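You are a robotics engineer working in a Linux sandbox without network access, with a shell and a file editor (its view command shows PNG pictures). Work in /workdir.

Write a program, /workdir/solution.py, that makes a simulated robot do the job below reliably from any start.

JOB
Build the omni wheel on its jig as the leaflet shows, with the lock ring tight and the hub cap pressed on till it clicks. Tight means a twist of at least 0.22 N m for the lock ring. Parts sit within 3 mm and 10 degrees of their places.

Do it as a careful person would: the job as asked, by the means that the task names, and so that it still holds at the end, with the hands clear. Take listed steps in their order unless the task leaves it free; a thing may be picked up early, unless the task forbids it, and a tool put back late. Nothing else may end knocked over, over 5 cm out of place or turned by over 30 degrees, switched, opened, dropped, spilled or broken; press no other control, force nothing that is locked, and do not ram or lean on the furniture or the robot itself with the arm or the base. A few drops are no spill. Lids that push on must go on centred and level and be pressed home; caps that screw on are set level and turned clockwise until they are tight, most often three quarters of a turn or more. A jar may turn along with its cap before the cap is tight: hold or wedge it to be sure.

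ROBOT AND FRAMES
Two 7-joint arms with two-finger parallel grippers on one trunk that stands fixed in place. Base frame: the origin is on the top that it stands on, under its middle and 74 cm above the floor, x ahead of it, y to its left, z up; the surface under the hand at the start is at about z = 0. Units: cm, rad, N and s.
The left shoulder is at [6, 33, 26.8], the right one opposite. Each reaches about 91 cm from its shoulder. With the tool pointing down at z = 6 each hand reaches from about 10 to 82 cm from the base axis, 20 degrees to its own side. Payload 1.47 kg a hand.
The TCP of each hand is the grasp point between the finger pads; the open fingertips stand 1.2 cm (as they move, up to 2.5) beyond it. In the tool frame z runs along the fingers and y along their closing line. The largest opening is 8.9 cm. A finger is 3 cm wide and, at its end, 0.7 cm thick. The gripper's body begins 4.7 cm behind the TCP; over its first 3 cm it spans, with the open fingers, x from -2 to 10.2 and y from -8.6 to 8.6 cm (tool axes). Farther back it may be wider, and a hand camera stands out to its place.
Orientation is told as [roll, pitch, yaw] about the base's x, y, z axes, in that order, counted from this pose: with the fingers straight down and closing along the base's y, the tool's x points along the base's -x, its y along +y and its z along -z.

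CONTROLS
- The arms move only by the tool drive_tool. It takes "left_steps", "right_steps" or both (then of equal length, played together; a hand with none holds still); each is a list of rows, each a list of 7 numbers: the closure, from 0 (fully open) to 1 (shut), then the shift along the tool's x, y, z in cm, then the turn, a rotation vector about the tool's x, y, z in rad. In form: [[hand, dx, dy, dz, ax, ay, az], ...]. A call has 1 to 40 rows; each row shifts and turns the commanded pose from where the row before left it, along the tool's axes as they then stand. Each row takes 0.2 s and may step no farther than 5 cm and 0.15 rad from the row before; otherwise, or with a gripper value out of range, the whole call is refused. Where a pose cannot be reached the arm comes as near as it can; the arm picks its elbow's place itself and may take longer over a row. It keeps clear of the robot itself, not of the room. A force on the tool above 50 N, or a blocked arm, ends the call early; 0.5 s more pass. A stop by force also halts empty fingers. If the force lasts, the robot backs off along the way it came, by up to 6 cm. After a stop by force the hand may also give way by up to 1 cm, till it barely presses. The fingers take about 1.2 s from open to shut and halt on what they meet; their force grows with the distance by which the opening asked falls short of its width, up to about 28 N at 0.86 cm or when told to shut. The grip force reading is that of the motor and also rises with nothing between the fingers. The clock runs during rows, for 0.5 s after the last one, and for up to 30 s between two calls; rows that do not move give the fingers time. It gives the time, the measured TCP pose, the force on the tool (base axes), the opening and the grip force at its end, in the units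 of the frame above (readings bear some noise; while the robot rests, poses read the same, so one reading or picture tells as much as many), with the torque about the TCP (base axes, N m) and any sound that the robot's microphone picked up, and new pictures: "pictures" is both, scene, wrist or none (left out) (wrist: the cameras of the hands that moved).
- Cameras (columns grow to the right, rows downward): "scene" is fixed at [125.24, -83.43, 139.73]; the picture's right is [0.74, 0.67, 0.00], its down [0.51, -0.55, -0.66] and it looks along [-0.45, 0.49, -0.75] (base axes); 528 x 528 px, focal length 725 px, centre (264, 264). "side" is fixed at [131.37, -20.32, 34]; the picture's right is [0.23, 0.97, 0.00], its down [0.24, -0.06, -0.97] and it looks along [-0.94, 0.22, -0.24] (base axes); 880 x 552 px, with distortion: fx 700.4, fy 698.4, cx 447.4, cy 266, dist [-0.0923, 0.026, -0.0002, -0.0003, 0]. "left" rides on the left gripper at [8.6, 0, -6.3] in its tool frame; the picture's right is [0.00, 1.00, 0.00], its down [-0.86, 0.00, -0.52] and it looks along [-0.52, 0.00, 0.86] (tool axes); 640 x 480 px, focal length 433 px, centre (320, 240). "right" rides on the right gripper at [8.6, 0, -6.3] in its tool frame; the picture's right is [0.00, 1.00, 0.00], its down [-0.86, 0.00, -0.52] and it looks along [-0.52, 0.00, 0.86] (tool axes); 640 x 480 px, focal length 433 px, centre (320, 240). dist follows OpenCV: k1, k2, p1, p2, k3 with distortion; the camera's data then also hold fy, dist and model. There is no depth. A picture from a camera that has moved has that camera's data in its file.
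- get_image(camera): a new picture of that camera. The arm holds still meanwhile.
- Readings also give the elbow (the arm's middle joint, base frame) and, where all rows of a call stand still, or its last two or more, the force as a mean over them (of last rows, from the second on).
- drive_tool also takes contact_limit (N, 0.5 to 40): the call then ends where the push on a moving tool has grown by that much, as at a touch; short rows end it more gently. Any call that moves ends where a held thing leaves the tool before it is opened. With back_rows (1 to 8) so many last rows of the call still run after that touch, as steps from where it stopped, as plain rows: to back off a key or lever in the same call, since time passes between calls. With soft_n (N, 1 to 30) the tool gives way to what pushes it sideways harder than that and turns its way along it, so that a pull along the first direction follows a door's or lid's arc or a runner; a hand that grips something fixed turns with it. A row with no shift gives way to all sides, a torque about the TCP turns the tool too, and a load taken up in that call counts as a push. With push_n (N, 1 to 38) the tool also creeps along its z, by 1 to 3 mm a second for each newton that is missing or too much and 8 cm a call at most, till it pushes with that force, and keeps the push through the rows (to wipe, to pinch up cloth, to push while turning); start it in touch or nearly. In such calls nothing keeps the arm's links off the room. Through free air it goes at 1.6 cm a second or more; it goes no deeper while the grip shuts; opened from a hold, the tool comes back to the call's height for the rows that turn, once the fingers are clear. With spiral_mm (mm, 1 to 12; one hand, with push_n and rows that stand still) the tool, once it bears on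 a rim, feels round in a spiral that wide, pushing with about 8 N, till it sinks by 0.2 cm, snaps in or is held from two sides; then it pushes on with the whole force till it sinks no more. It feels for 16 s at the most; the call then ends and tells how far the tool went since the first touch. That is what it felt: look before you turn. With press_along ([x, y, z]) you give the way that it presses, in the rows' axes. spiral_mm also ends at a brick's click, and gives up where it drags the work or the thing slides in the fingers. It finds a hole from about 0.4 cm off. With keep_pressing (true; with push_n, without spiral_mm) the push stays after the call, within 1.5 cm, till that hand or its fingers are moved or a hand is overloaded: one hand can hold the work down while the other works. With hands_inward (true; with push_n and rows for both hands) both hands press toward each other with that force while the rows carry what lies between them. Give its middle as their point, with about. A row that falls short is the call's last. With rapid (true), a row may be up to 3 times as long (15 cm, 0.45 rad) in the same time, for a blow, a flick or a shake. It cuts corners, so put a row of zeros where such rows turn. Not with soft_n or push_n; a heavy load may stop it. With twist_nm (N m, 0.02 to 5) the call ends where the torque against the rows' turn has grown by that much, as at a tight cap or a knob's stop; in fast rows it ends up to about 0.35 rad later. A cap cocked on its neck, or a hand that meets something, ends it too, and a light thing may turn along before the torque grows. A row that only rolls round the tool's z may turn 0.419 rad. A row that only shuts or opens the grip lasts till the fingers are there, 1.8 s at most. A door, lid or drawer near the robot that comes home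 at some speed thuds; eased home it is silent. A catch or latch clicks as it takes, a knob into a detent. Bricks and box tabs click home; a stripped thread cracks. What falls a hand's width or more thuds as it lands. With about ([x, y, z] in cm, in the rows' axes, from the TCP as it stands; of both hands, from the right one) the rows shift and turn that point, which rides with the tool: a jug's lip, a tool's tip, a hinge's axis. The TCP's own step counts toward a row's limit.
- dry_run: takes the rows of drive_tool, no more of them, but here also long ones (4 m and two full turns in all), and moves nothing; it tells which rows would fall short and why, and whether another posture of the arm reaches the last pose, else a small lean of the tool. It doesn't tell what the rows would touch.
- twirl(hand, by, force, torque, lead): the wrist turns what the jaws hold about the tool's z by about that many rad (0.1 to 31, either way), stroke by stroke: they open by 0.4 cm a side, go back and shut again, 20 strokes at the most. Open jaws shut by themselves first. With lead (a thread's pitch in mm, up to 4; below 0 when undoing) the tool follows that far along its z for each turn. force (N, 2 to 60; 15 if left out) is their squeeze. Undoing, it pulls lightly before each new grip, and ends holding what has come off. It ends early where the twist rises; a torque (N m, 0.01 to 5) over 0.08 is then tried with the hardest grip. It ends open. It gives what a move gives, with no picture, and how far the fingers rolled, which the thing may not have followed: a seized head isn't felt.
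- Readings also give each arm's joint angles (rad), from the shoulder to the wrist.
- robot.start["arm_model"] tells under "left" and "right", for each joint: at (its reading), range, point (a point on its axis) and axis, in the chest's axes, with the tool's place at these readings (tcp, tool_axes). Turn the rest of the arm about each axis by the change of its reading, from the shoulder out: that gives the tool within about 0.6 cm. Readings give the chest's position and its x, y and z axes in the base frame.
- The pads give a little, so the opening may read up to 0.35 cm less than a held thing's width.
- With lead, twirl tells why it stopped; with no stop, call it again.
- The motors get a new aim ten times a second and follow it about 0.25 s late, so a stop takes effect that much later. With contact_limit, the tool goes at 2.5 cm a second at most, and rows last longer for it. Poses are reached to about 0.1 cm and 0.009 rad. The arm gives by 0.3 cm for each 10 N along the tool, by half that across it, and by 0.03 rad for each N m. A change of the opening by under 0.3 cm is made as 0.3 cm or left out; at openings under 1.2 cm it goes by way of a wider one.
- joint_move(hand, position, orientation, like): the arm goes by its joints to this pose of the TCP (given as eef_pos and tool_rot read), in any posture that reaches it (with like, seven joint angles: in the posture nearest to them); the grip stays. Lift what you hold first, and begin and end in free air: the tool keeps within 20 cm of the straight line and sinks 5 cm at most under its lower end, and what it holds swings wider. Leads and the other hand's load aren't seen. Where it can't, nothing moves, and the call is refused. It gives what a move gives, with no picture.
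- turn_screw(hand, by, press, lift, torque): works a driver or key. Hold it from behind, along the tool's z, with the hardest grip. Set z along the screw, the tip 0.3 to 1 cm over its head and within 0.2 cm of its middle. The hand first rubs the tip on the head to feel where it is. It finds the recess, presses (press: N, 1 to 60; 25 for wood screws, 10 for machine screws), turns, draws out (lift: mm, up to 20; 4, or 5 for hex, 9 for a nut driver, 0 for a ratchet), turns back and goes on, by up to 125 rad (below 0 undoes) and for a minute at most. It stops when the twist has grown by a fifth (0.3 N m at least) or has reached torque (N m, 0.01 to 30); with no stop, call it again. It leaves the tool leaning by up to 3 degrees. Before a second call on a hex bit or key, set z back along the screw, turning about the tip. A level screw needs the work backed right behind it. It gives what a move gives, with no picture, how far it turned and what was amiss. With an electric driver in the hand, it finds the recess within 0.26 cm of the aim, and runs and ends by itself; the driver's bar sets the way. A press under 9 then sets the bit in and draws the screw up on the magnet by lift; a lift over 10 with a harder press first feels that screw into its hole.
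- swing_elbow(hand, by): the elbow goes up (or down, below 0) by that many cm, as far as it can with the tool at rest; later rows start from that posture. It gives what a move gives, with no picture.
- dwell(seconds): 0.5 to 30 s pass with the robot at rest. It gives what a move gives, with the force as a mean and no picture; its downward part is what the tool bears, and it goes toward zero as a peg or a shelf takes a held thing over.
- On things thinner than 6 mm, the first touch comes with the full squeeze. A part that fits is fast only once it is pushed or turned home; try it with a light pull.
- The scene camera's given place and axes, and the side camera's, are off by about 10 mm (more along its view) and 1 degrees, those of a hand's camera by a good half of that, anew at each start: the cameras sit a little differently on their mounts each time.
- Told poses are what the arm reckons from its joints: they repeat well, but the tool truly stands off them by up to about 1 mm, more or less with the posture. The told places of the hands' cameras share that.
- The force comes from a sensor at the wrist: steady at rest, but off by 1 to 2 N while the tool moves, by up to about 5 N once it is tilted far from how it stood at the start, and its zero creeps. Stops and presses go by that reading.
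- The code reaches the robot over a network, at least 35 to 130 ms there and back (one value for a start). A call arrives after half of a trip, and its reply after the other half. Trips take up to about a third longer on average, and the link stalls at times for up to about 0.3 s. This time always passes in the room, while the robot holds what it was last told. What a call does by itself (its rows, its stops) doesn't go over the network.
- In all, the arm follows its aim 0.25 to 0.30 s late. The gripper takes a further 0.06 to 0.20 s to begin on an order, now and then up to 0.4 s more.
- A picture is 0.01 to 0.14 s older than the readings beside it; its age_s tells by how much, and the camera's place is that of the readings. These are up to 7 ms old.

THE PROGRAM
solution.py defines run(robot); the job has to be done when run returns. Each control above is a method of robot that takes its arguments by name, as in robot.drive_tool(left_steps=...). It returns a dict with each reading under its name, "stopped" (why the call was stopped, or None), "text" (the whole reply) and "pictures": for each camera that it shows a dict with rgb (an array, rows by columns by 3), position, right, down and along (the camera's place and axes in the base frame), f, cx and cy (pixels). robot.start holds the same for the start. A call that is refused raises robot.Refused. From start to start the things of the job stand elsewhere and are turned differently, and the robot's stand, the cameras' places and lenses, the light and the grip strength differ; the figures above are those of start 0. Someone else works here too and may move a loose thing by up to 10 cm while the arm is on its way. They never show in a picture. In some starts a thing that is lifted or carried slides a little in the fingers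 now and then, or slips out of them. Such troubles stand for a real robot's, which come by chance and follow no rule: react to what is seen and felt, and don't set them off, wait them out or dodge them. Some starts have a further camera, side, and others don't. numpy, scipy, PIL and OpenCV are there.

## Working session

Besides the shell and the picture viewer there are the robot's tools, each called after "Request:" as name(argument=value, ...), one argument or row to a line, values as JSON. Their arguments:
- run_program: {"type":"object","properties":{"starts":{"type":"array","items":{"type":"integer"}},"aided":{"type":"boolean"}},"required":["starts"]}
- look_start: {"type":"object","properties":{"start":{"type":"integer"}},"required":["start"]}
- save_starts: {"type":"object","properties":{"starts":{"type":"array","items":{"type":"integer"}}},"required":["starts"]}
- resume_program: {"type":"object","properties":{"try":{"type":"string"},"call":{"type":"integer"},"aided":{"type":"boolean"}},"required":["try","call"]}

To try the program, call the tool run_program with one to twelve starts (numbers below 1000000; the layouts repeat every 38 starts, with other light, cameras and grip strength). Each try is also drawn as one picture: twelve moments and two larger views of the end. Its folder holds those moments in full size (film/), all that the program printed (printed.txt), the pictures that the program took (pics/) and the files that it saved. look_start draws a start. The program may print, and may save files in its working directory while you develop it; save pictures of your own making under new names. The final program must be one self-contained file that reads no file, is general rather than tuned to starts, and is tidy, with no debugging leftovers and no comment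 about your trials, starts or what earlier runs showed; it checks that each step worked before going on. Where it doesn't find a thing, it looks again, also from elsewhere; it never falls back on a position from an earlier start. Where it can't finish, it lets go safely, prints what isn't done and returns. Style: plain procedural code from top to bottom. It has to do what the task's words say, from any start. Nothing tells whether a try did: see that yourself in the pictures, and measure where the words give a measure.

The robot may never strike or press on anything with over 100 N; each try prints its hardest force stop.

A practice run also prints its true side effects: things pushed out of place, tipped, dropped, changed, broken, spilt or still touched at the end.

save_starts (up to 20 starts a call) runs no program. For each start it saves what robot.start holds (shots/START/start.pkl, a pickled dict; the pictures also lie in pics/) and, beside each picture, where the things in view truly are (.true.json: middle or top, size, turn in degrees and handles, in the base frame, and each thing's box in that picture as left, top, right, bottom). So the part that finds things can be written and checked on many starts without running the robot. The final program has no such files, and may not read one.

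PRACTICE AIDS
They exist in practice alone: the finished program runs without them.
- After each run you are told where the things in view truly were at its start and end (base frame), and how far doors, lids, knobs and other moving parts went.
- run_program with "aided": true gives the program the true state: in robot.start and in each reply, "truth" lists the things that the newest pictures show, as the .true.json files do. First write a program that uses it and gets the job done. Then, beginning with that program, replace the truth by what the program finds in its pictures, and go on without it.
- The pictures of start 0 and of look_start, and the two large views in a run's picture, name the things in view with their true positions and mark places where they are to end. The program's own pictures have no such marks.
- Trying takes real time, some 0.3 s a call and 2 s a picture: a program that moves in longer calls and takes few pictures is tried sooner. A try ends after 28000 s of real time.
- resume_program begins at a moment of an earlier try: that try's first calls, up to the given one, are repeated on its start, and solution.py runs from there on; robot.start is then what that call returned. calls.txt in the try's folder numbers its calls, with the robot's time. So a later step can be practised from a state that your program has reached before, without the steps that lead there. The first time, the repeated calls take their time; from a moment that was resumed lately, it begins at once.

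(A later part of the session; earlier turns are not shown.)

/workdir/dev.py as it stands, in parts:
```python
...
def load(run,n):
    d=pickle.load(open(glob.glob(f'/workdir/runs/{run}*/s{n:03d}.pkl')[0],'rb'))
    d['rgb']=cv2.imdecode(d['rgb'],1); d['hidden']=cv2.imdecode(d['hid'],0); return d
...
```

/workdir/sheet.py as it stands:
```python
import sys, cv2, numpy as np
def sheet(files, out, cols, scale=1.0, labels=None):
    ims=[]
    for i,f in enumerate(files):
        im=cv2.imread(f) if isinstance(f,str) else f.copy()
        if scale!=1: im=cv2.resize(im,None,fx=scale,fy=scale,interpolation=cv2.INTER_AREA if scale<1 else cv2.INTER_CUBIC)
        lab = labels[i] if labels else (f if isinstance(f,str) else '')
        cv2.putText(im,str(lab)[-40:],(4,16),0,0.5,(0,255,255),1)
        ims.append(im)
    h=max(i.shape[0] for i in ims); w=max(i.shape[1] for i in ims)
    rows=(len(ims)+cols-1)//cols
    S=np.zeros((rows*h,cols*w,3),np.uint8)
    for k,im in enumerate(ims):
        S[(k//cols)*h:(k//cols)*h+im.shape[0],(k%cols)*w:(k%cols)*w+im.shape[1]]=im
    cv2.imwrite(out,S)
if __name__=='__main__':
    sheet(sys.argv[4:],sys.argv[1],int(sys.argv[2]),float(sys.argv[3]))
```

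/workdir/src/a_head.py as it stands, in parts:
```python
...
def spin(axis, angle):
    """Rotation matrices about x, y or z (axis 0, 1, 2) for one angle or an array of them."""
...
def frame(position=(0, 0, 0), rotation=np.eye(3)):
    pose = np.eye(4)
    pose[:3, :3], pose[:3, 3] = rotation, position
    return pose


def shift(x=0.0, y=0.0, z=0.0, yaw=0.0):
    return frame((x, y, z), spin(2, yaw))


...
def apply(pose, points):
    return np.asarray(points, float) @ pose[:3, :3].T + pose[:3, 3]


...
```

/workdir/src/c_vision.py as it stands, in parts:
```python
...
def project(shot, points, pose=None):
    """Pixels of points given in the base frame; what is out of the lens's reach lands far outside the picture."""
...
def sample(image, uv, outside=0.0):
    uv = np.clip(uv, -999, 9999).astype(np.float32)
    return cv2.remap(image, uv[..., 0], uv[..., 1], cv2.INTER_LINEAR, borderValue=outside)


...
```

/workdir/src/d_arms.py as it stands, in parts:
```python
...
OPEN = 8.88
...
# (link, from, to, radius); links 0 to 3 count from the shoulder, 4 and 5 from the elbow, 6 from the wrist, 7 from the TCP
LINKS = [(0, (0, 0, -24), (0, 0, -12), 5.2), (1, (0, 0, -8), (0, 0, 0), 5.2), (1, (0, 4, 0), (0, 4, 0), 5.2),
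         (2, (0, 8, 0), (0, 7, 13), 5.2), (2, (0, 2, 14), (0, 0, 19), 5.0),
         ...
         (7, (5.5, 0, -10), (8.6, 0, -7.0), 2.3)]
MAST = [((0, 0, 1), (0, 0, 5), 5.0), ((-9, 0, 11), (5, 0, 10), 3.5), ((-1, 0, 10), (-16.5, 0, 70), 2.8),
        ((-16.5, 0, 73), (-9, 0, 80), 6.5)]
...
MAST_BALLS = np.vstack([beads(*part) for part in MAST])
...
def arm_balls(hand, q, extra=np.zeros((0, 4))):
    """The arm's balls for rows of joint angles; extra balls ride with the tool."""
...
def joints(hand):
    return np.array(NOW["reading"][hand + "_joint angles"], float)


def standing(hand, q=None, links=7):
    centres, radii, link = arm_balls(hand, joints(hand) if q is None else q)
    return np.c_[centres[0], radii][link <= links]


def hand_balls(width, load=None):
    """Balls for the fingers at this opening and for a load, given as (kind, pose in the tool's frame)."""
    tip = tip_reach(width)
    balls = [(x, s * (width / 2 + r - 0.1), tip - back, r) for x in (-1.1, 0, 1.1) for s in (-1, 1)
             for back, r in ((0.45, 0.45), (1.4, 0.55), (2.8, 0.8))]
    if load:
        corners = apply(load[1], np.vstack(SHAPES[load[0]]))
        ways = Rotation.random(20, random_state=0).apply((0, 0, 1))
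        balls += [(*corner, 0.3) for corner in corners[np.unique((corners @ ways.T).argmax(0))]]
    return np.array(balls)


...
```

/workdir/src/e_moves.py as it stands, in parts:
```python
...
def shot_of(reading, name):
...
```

View /tmp/a.png

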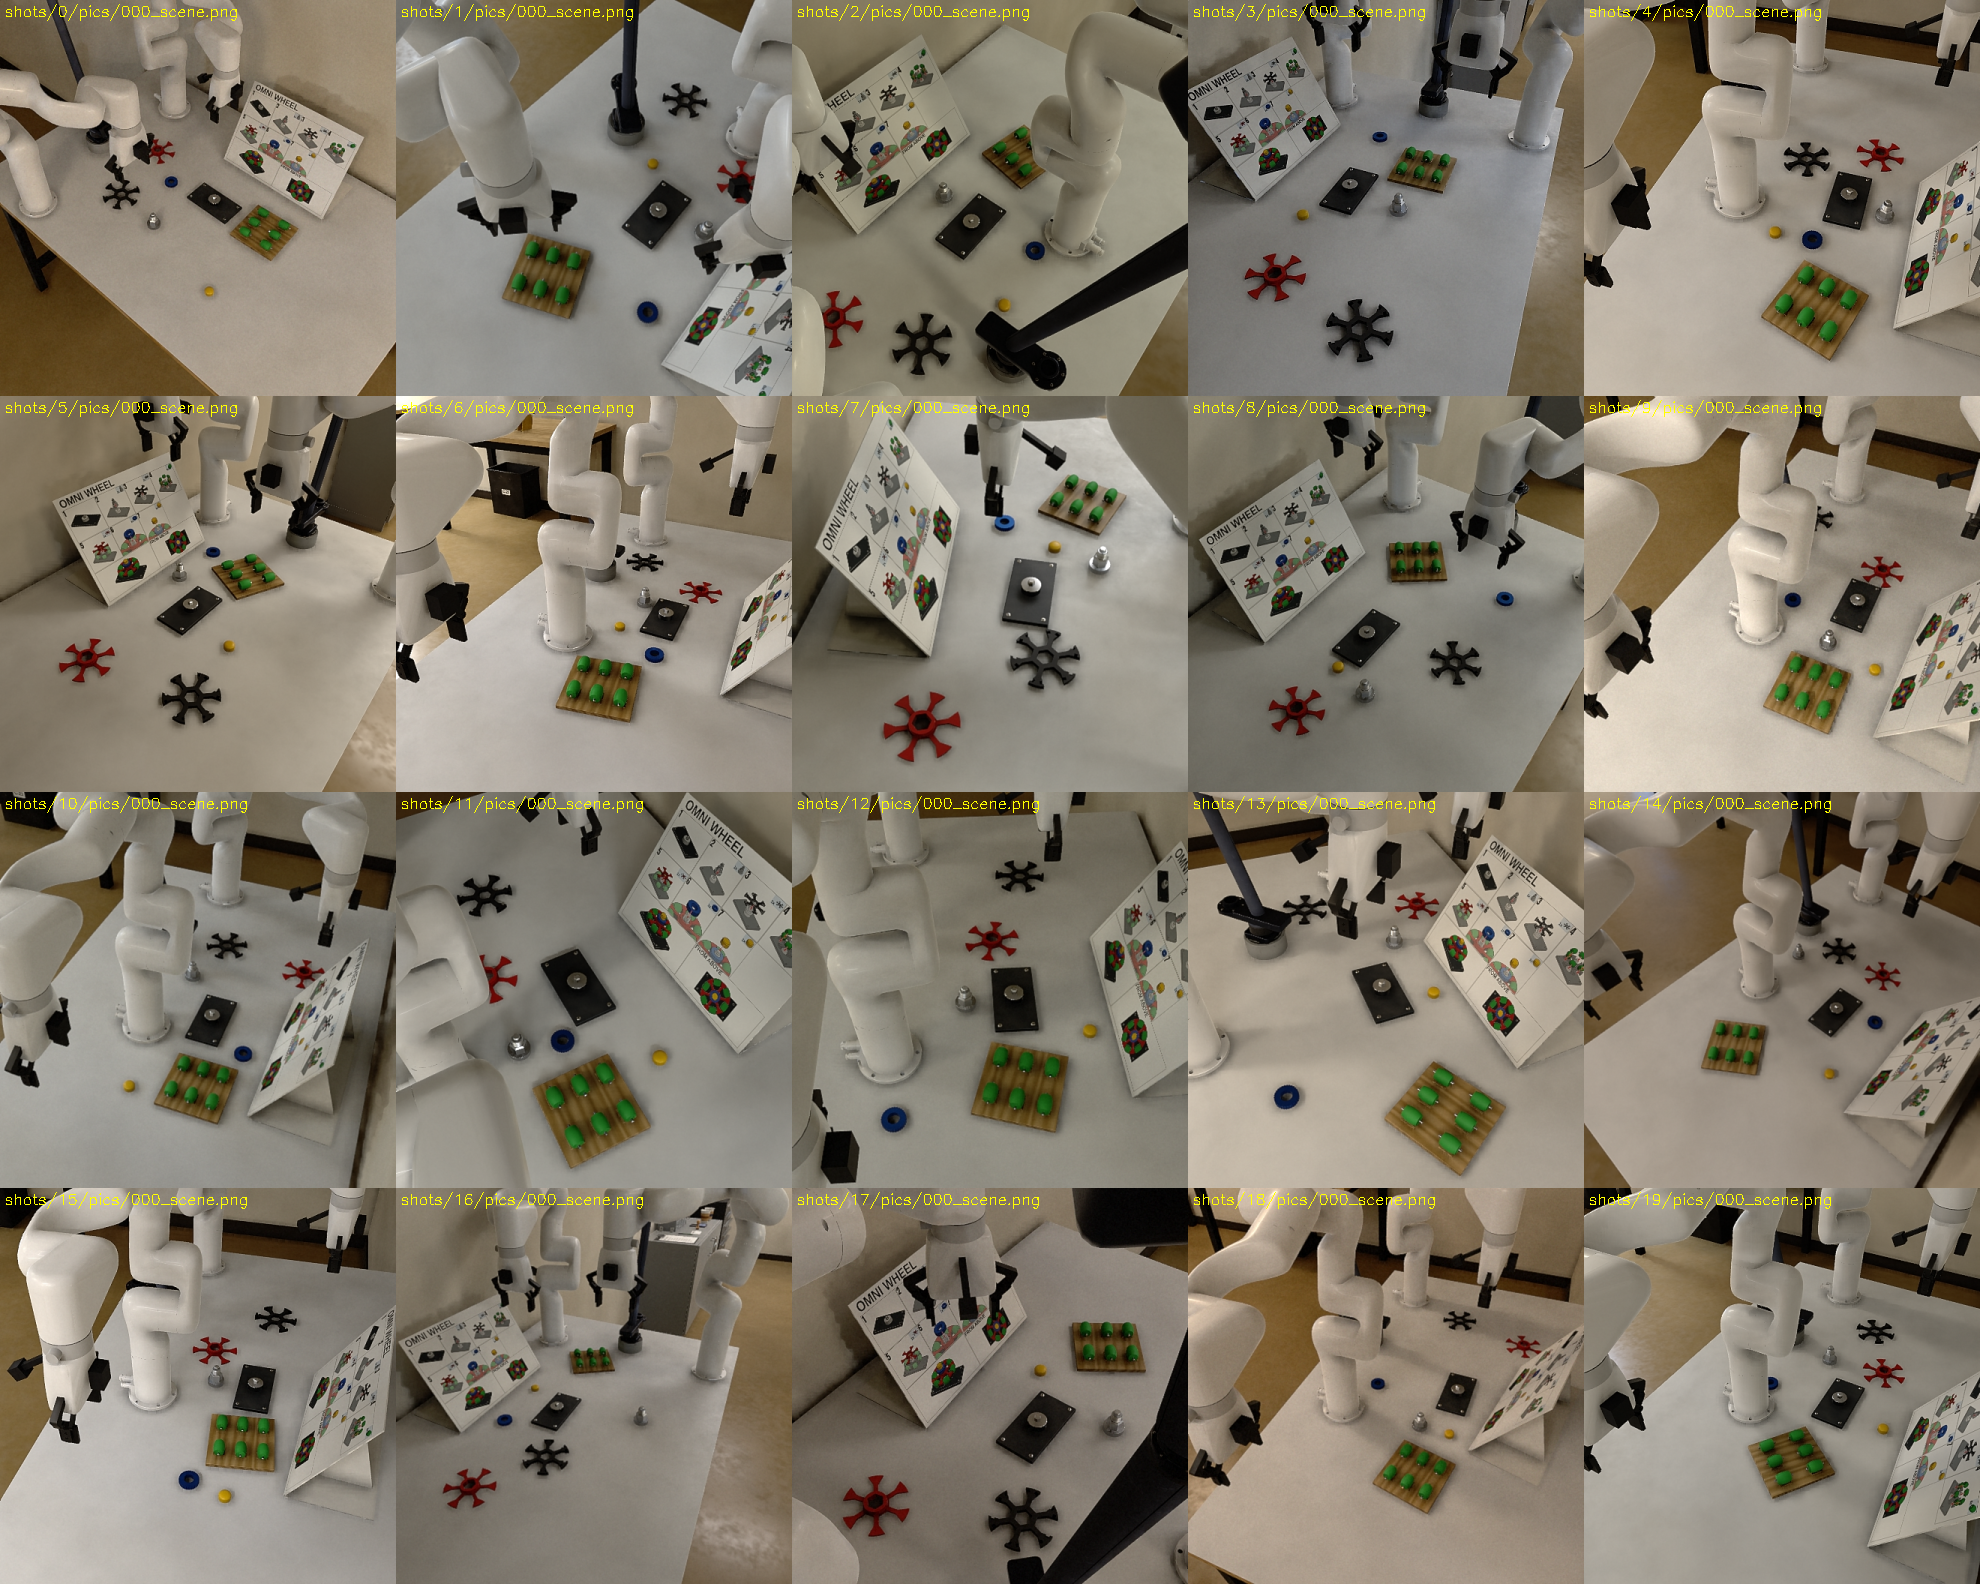

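View /tmp/b.png

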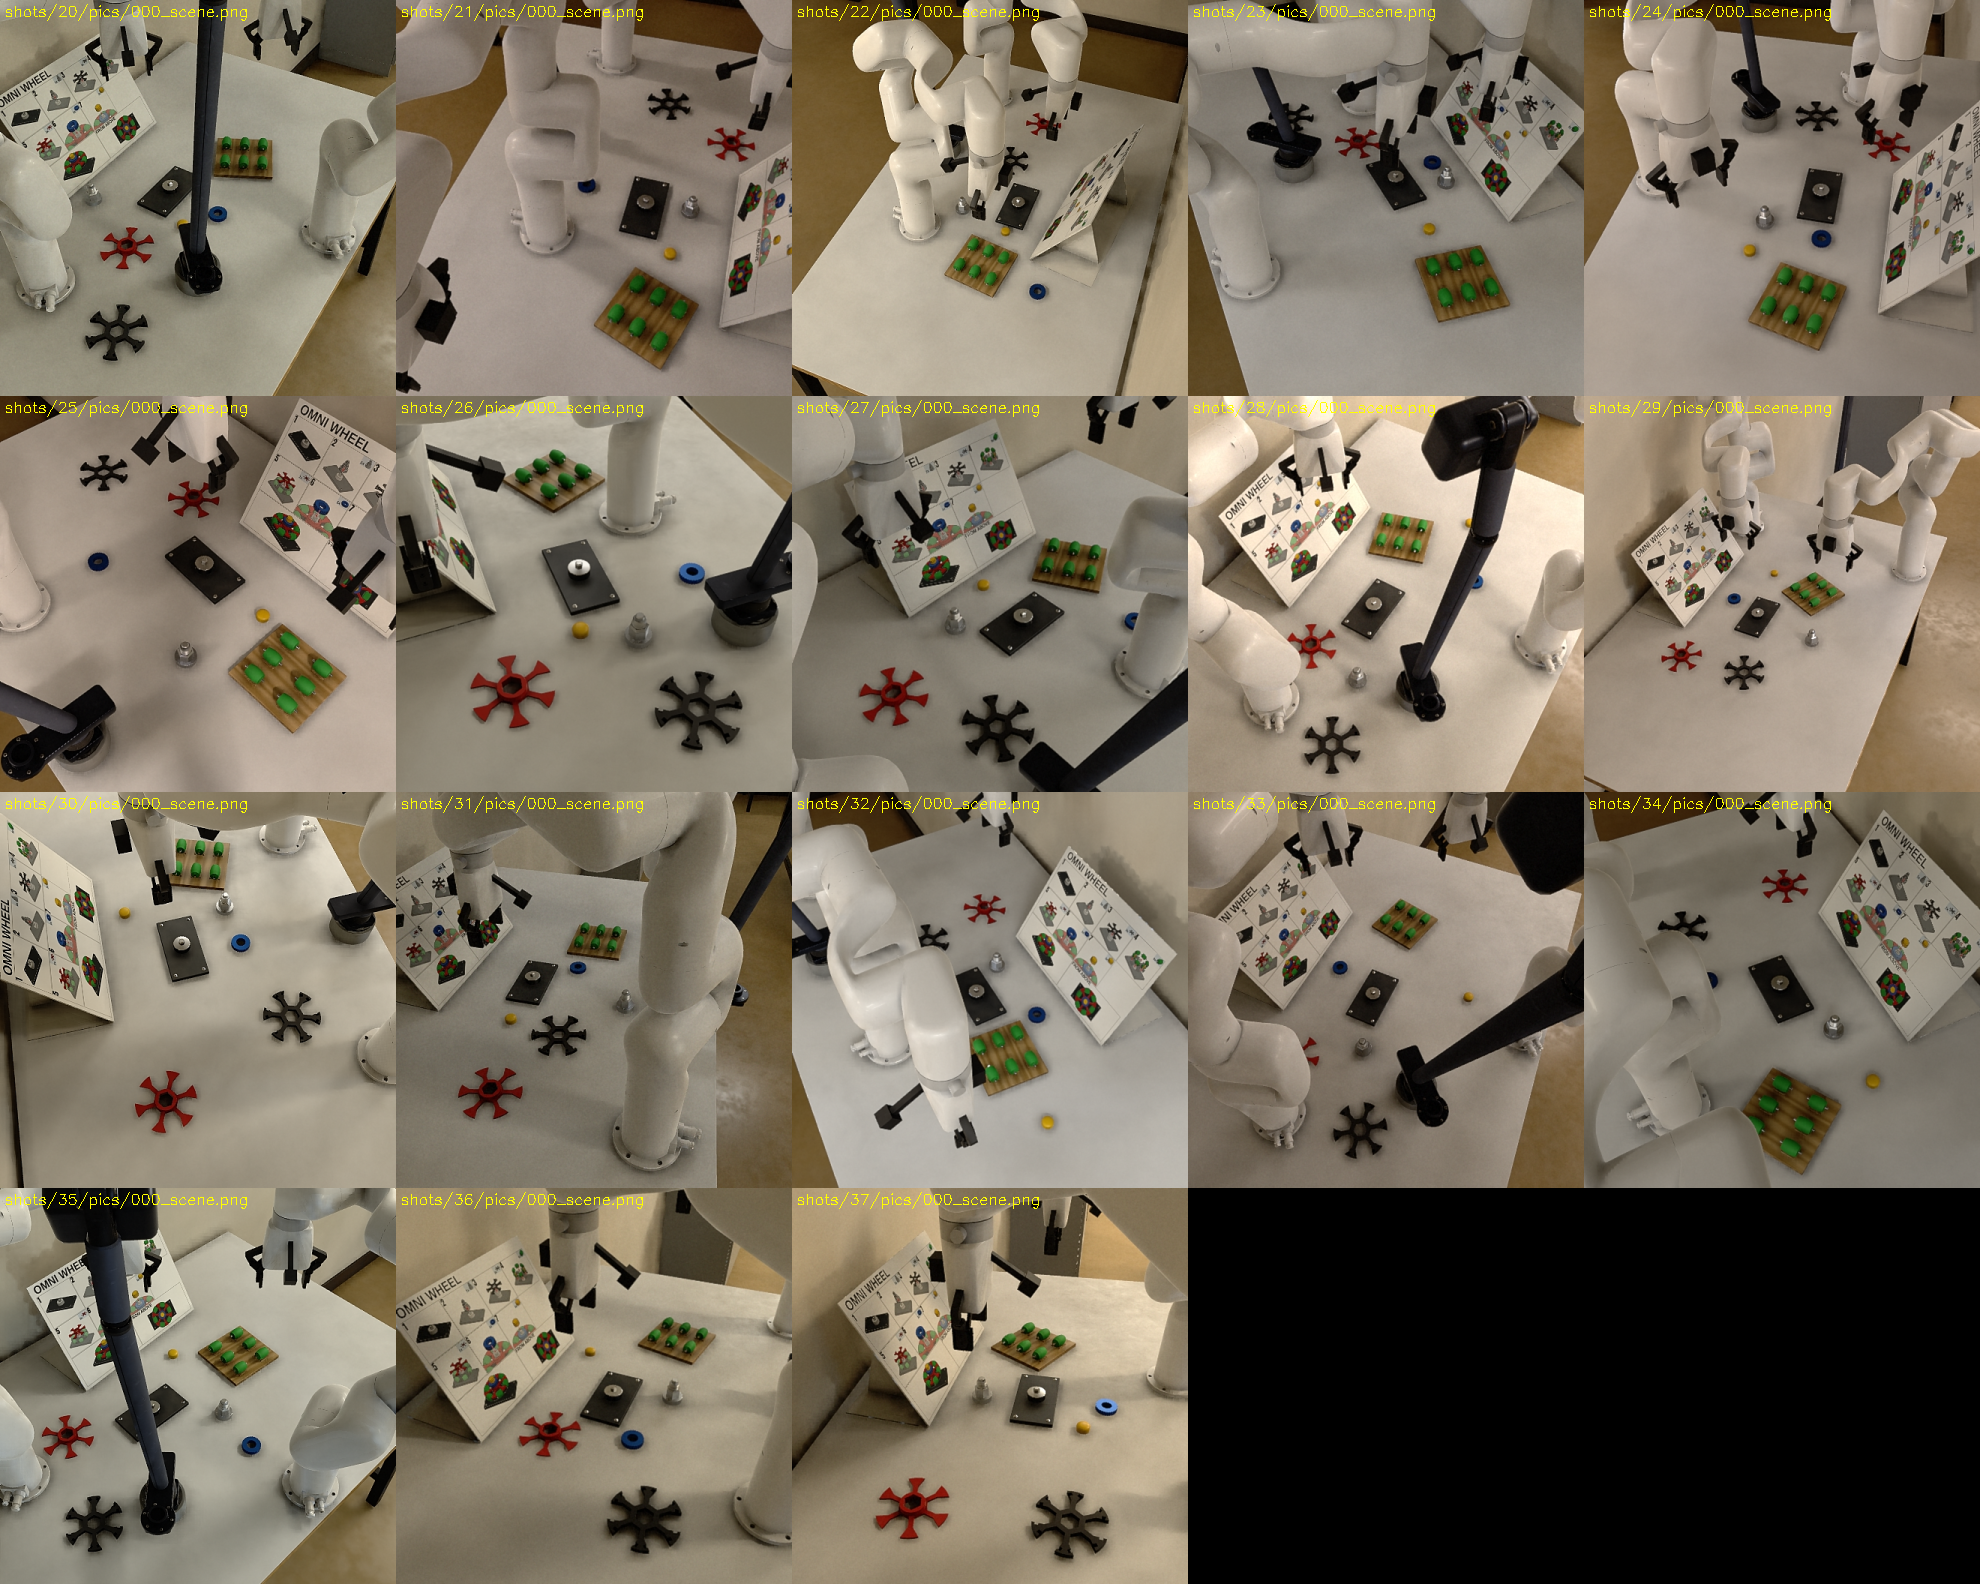

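```bash
cd /workdir && cat >> dev.py <<'E'
def start(n):
    st=pickle.load(open(f'/workdir/shots/{n}/start.pkl','rb')); NOW['reading']=st
    for h in HANDS: MOUNT[h]=np.zeros(6); NOW[h]={'closure':0,'load':None}
    return st
def things(n):
    T={}
    for f in glob.glob(f'/workdir/shots/{n}/pics/*.true.json'):
        for t in json.load(open(f))['things']: T[(t['name'],tuple(t['centre']))]=t
    return list(T.values())
E
cat > t5.py <<'E'
from dev import *
ims=[]
for n,c,h in ((7,'scene','right'),(32,'scene','right'),(26,'scene','left'),(15,'scene','right'),(36,'scene','left'),(1,'scene','right'),(22,'scene','right'),(29,'scene','left')):
    st=start(n); s=shot_of(st,c); im=cv2.resize(s['rgb'][:,:,::-1],None,fx=1.2,fy=1.2).copy()
    for hand in HANDS:
        B=np.vstack([standing(hand),MAST_BALLS])
        for b in B:
            d=(b[:3]-s['camera'][:3,3])@s['camera'][:3,2]
            if d>5: cv2.circle(im,tuple((project(s,b[None,:3])[0]*1.2).astype(int)),int(b[3]*s['focal'][0]/d*1.2),(0,0,255),1)
    ims.append(im)
sheet(ims,'/tmp/a.png',4,1,[7,32,26,15,36,1,22,29])
E
python t5.py
```

```text
(no output)
```

View /tmp/a.png

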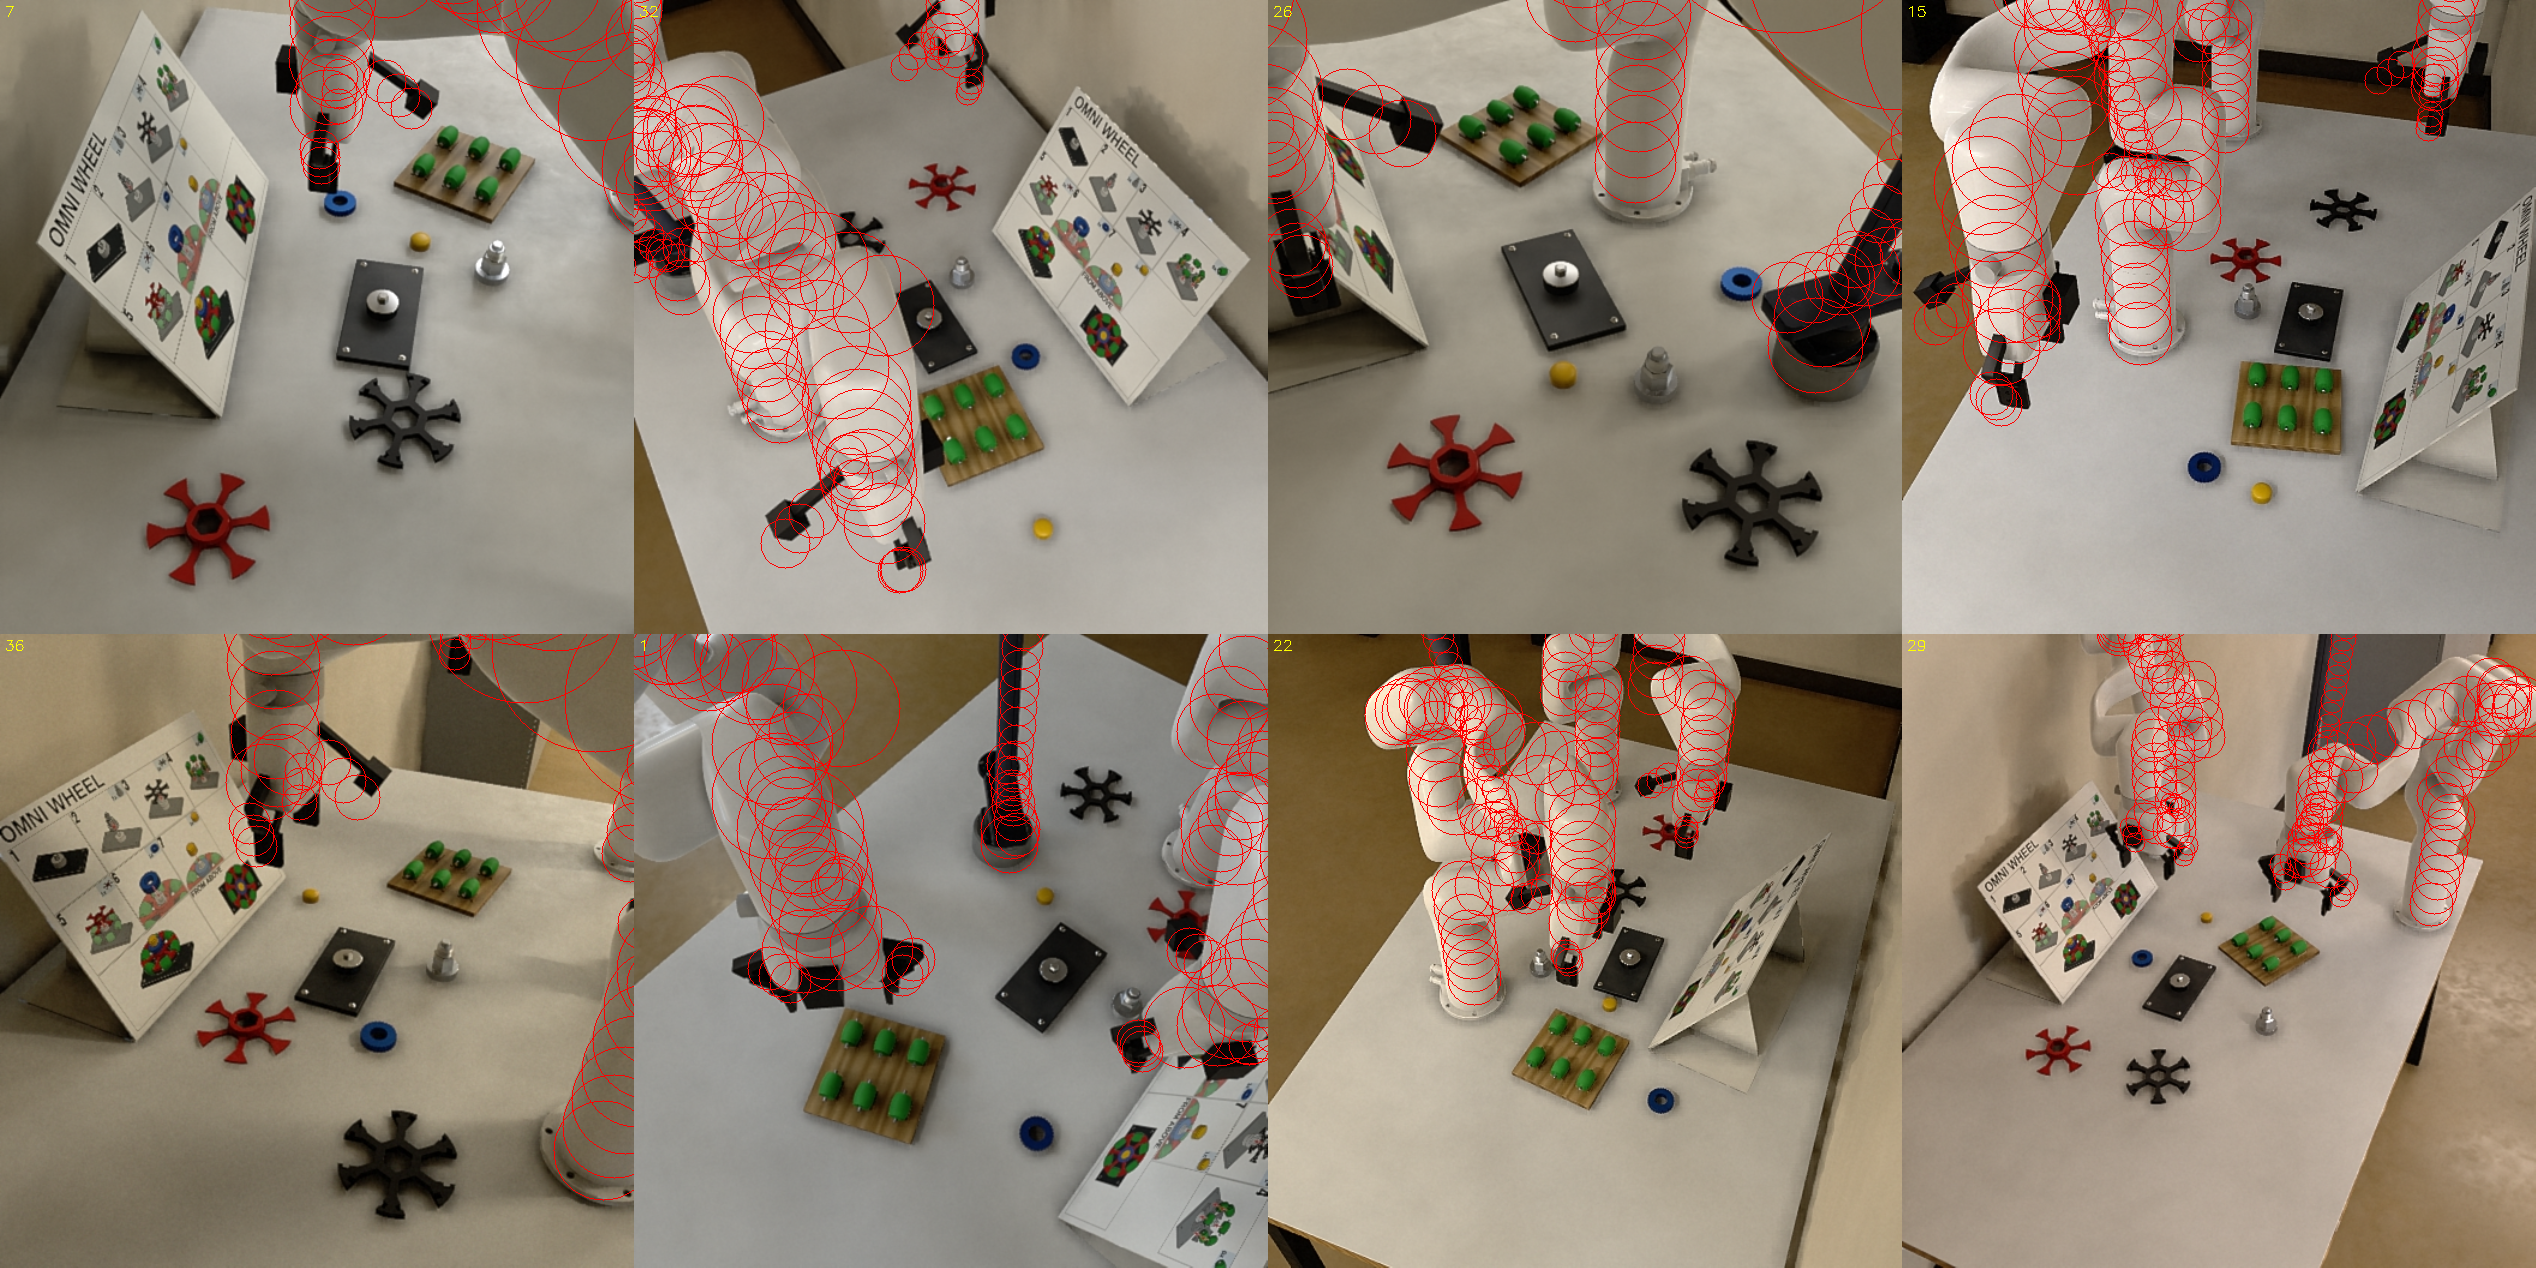

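```bash
cd /workdir && python - <<'E'
s=open('src/d_arms.py').read()
a=s.index('LINKS = ['); b=s.index('MAST = [')
s=s[:a]+'''LINKS = [(0, (0, 0, -23), (0, 0, -12), 5.2), (1, (0, 0, -8), (0, 0, 0), 5.2), (1, (0, 4, 0), (0, 4, 0), 5.2),
         (2, (0, 8, 0), (0, 7, 13), 5.2), (2, (0, 2, 14), (0, 0, 19), 5.0),
         (3, (1, 0, 23), (5.25, 0, 29.3), 5.0), (3, (5.25, 3, 29.3), (5.25, -4, 29.3), 5.0),
         (4, (0, -7, 0), (-7.75, -6, 10), 4.8), (4, (-7.75, -2, 11), (-7.75, 0, 17), 4.6),
         (5, (-7.75, 0, 20), (-7.75, -6.5, 25), 4.2), (5, (-7.75, -7, 26), (-7.75, -6.5, 34.25), 4.2),
         (5, (-7.75, 0, 34.25), (-7.75, 0, 34.25), 4.4),
         (6, (-4, 0, 0), (-4, 0, 0), 4.2), (6, (-7.6, 0, -1), (-7.6, 0, 9), 4.3),
         (7, (0, 0, -12), (0, 0, -12), 4.4), (7, (0, -2.5, -8.3), (0, 2.5, -8.3), 3.6), (7, (-4.6, 0, -12), (-4.6, 0, -12), 2.9),
         (7, (5.5, 0, -11.5), (9.4, 0, -7.5), 2.2)]
'''+s[b:]
s=s.replace('''for back, r in ((0.45, 0.45), (1.4, 0.55), (2.8, 0.8))]
''','''for back, r in ((0.45, 0.45), (1.4, 0.55), (2.8, 0.8))]
    balls += [(0, s * (width / 2 + out), tip - back, r) for s in (-1, 1) for out, back, r in ((1.3, 4.6, 1.5), (2.4, 6.4, 1.8))]
''')
open('src/d_arms.py','w').write(s)
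E
cat > t5.py <<'E'
from dev import *
ims=[]
for n,c in ((15,'scene'),(22,'scene'),(29,'scene'),(16,'scene'),(0,'side'),(7,'side'),(15,'side'),(29,'side'),(22,'side'),(1,'side')):
    st=start(n); s=shot_of(st,c); im=s['rgb'][:,:,::-1].copy(); m=np.zeros(im.shape[:2],np.uint8)
    for hand in HANDS:
        cc,rr,_=arm_balls(hand,joints(hand),hand_balls(OPEN))
        B=np.vstack([np.c_[cc[0],rr],MAST_BALLS])
        for b in B:
            d=(b[:3]-s['camera'][:3,3])@s['camera'][:3,2]
            if d>5: cv2.circle(m,tuple((project(s,b[None,:3])[0]).astype(int)),int(b[3]*s['focal'][0]/d),1,-1)
    cv2.drawContours(im,cv2.findContours(m,cv2.RETR_LIST,cv2.CHAIN_APPROX_NONE)[0],-1,(0,0,255),1)
    ims.append(im)
sheet(ims[:4],'/tmp/c.png',4,1.25); sheet(ims[4:],'/tmp/b.png',3,1)
a=cv2.imread('/tmp/c.png'); b=cv2.imread('/tmp/b.png'); cv2.imwrite('/tmp/a.png',np.vstack([a[:450,:2640],b[:,:2640]]))
E
python t5.py
```

```text
(no output)
```

View /tmp/a.png

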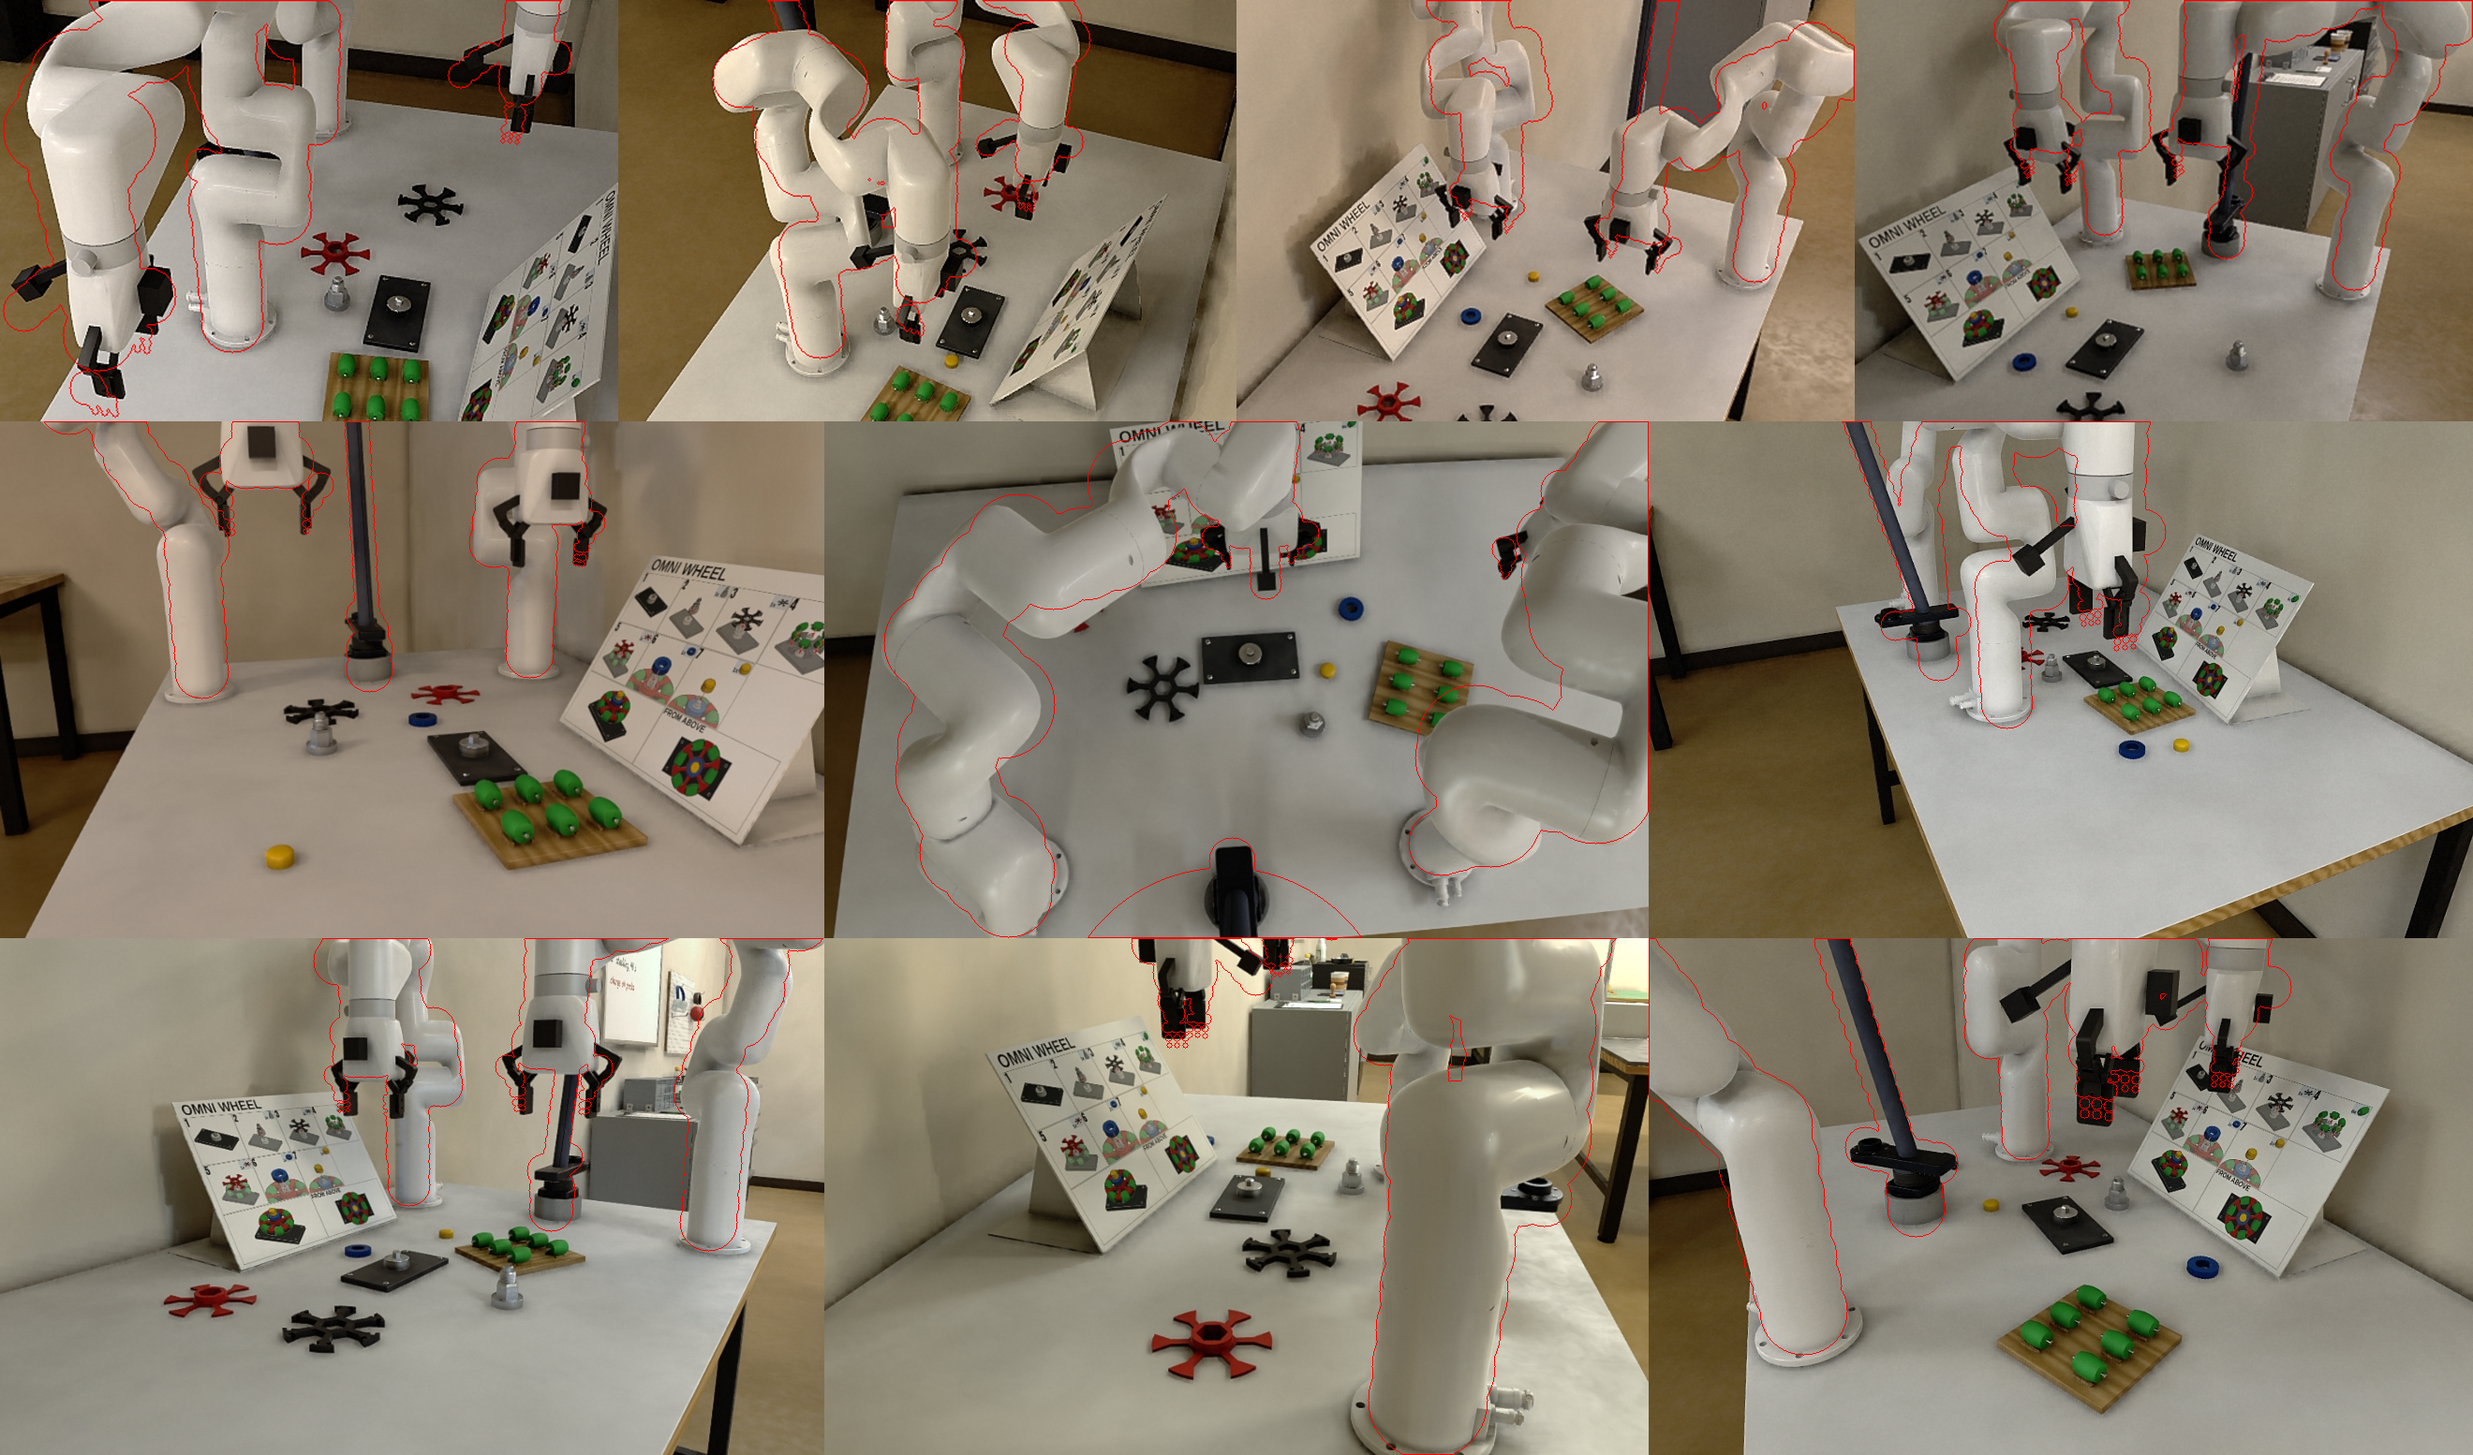

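```bash
cd /workdir && python - <<'E'
s=open('src/d_arms.py').read()
s=s.replace("(6, (-4, 0, 0), (-4, 0, 0), 4.2),","(6, (0, 3, 0), (-4, 1, 0), 4.4),")
s=s.replace("LINKS = [(0, (0, 0, -23), (0, 0, -12), 5.2), ","LINKS = [(0, (0, 0, -23), (0, 0, -12), 5.2), (0, (-7, 0, -23), (-7, 0, -23), 3.2),\n         ")
open('src/d_arms.py','w').write(s)
E
cat > t5.py <<'E'
from dev import *
ims=[]
for n,c in ((29,'side'),(0,'side'),(3,'scene'),(32,'scene'),(8,'scene'),(15,'side')):
    st=start(n); s=shot_of(st,c); t=[t for t in things(n) if 'leaflet' in t['name']][0]
    L=shift(*t['centre'][:2],0,np.radians(t['yaw']))@frame((0,-9.65,0),spin(0,np.radians(55)))
    u,v=np.meshgrid(np.arange(-25,25,1/16),np.arange(36,-4,-1/16))
    im=sample(s['rgb'],project(s,apply(L,np.stack([u,v,0*u],-1))))[:,:,::-1].copy()
    for k in range(-25,26,5): cv2.line(im,((k+25)*16,0),((k+25)*16,640),(255,0,0) if k else (0,0,255),1)
    for k in range(0,36,5): cv2.line(im,(0,(36-k)*16),(800,(36-k)*16),(255,0,0) if k else (0,0,255),1)
    ims.append(im)
sheet(ims,'/tmp/a.png',3,1)
E
python t5.py
```

```text
(no output)
```

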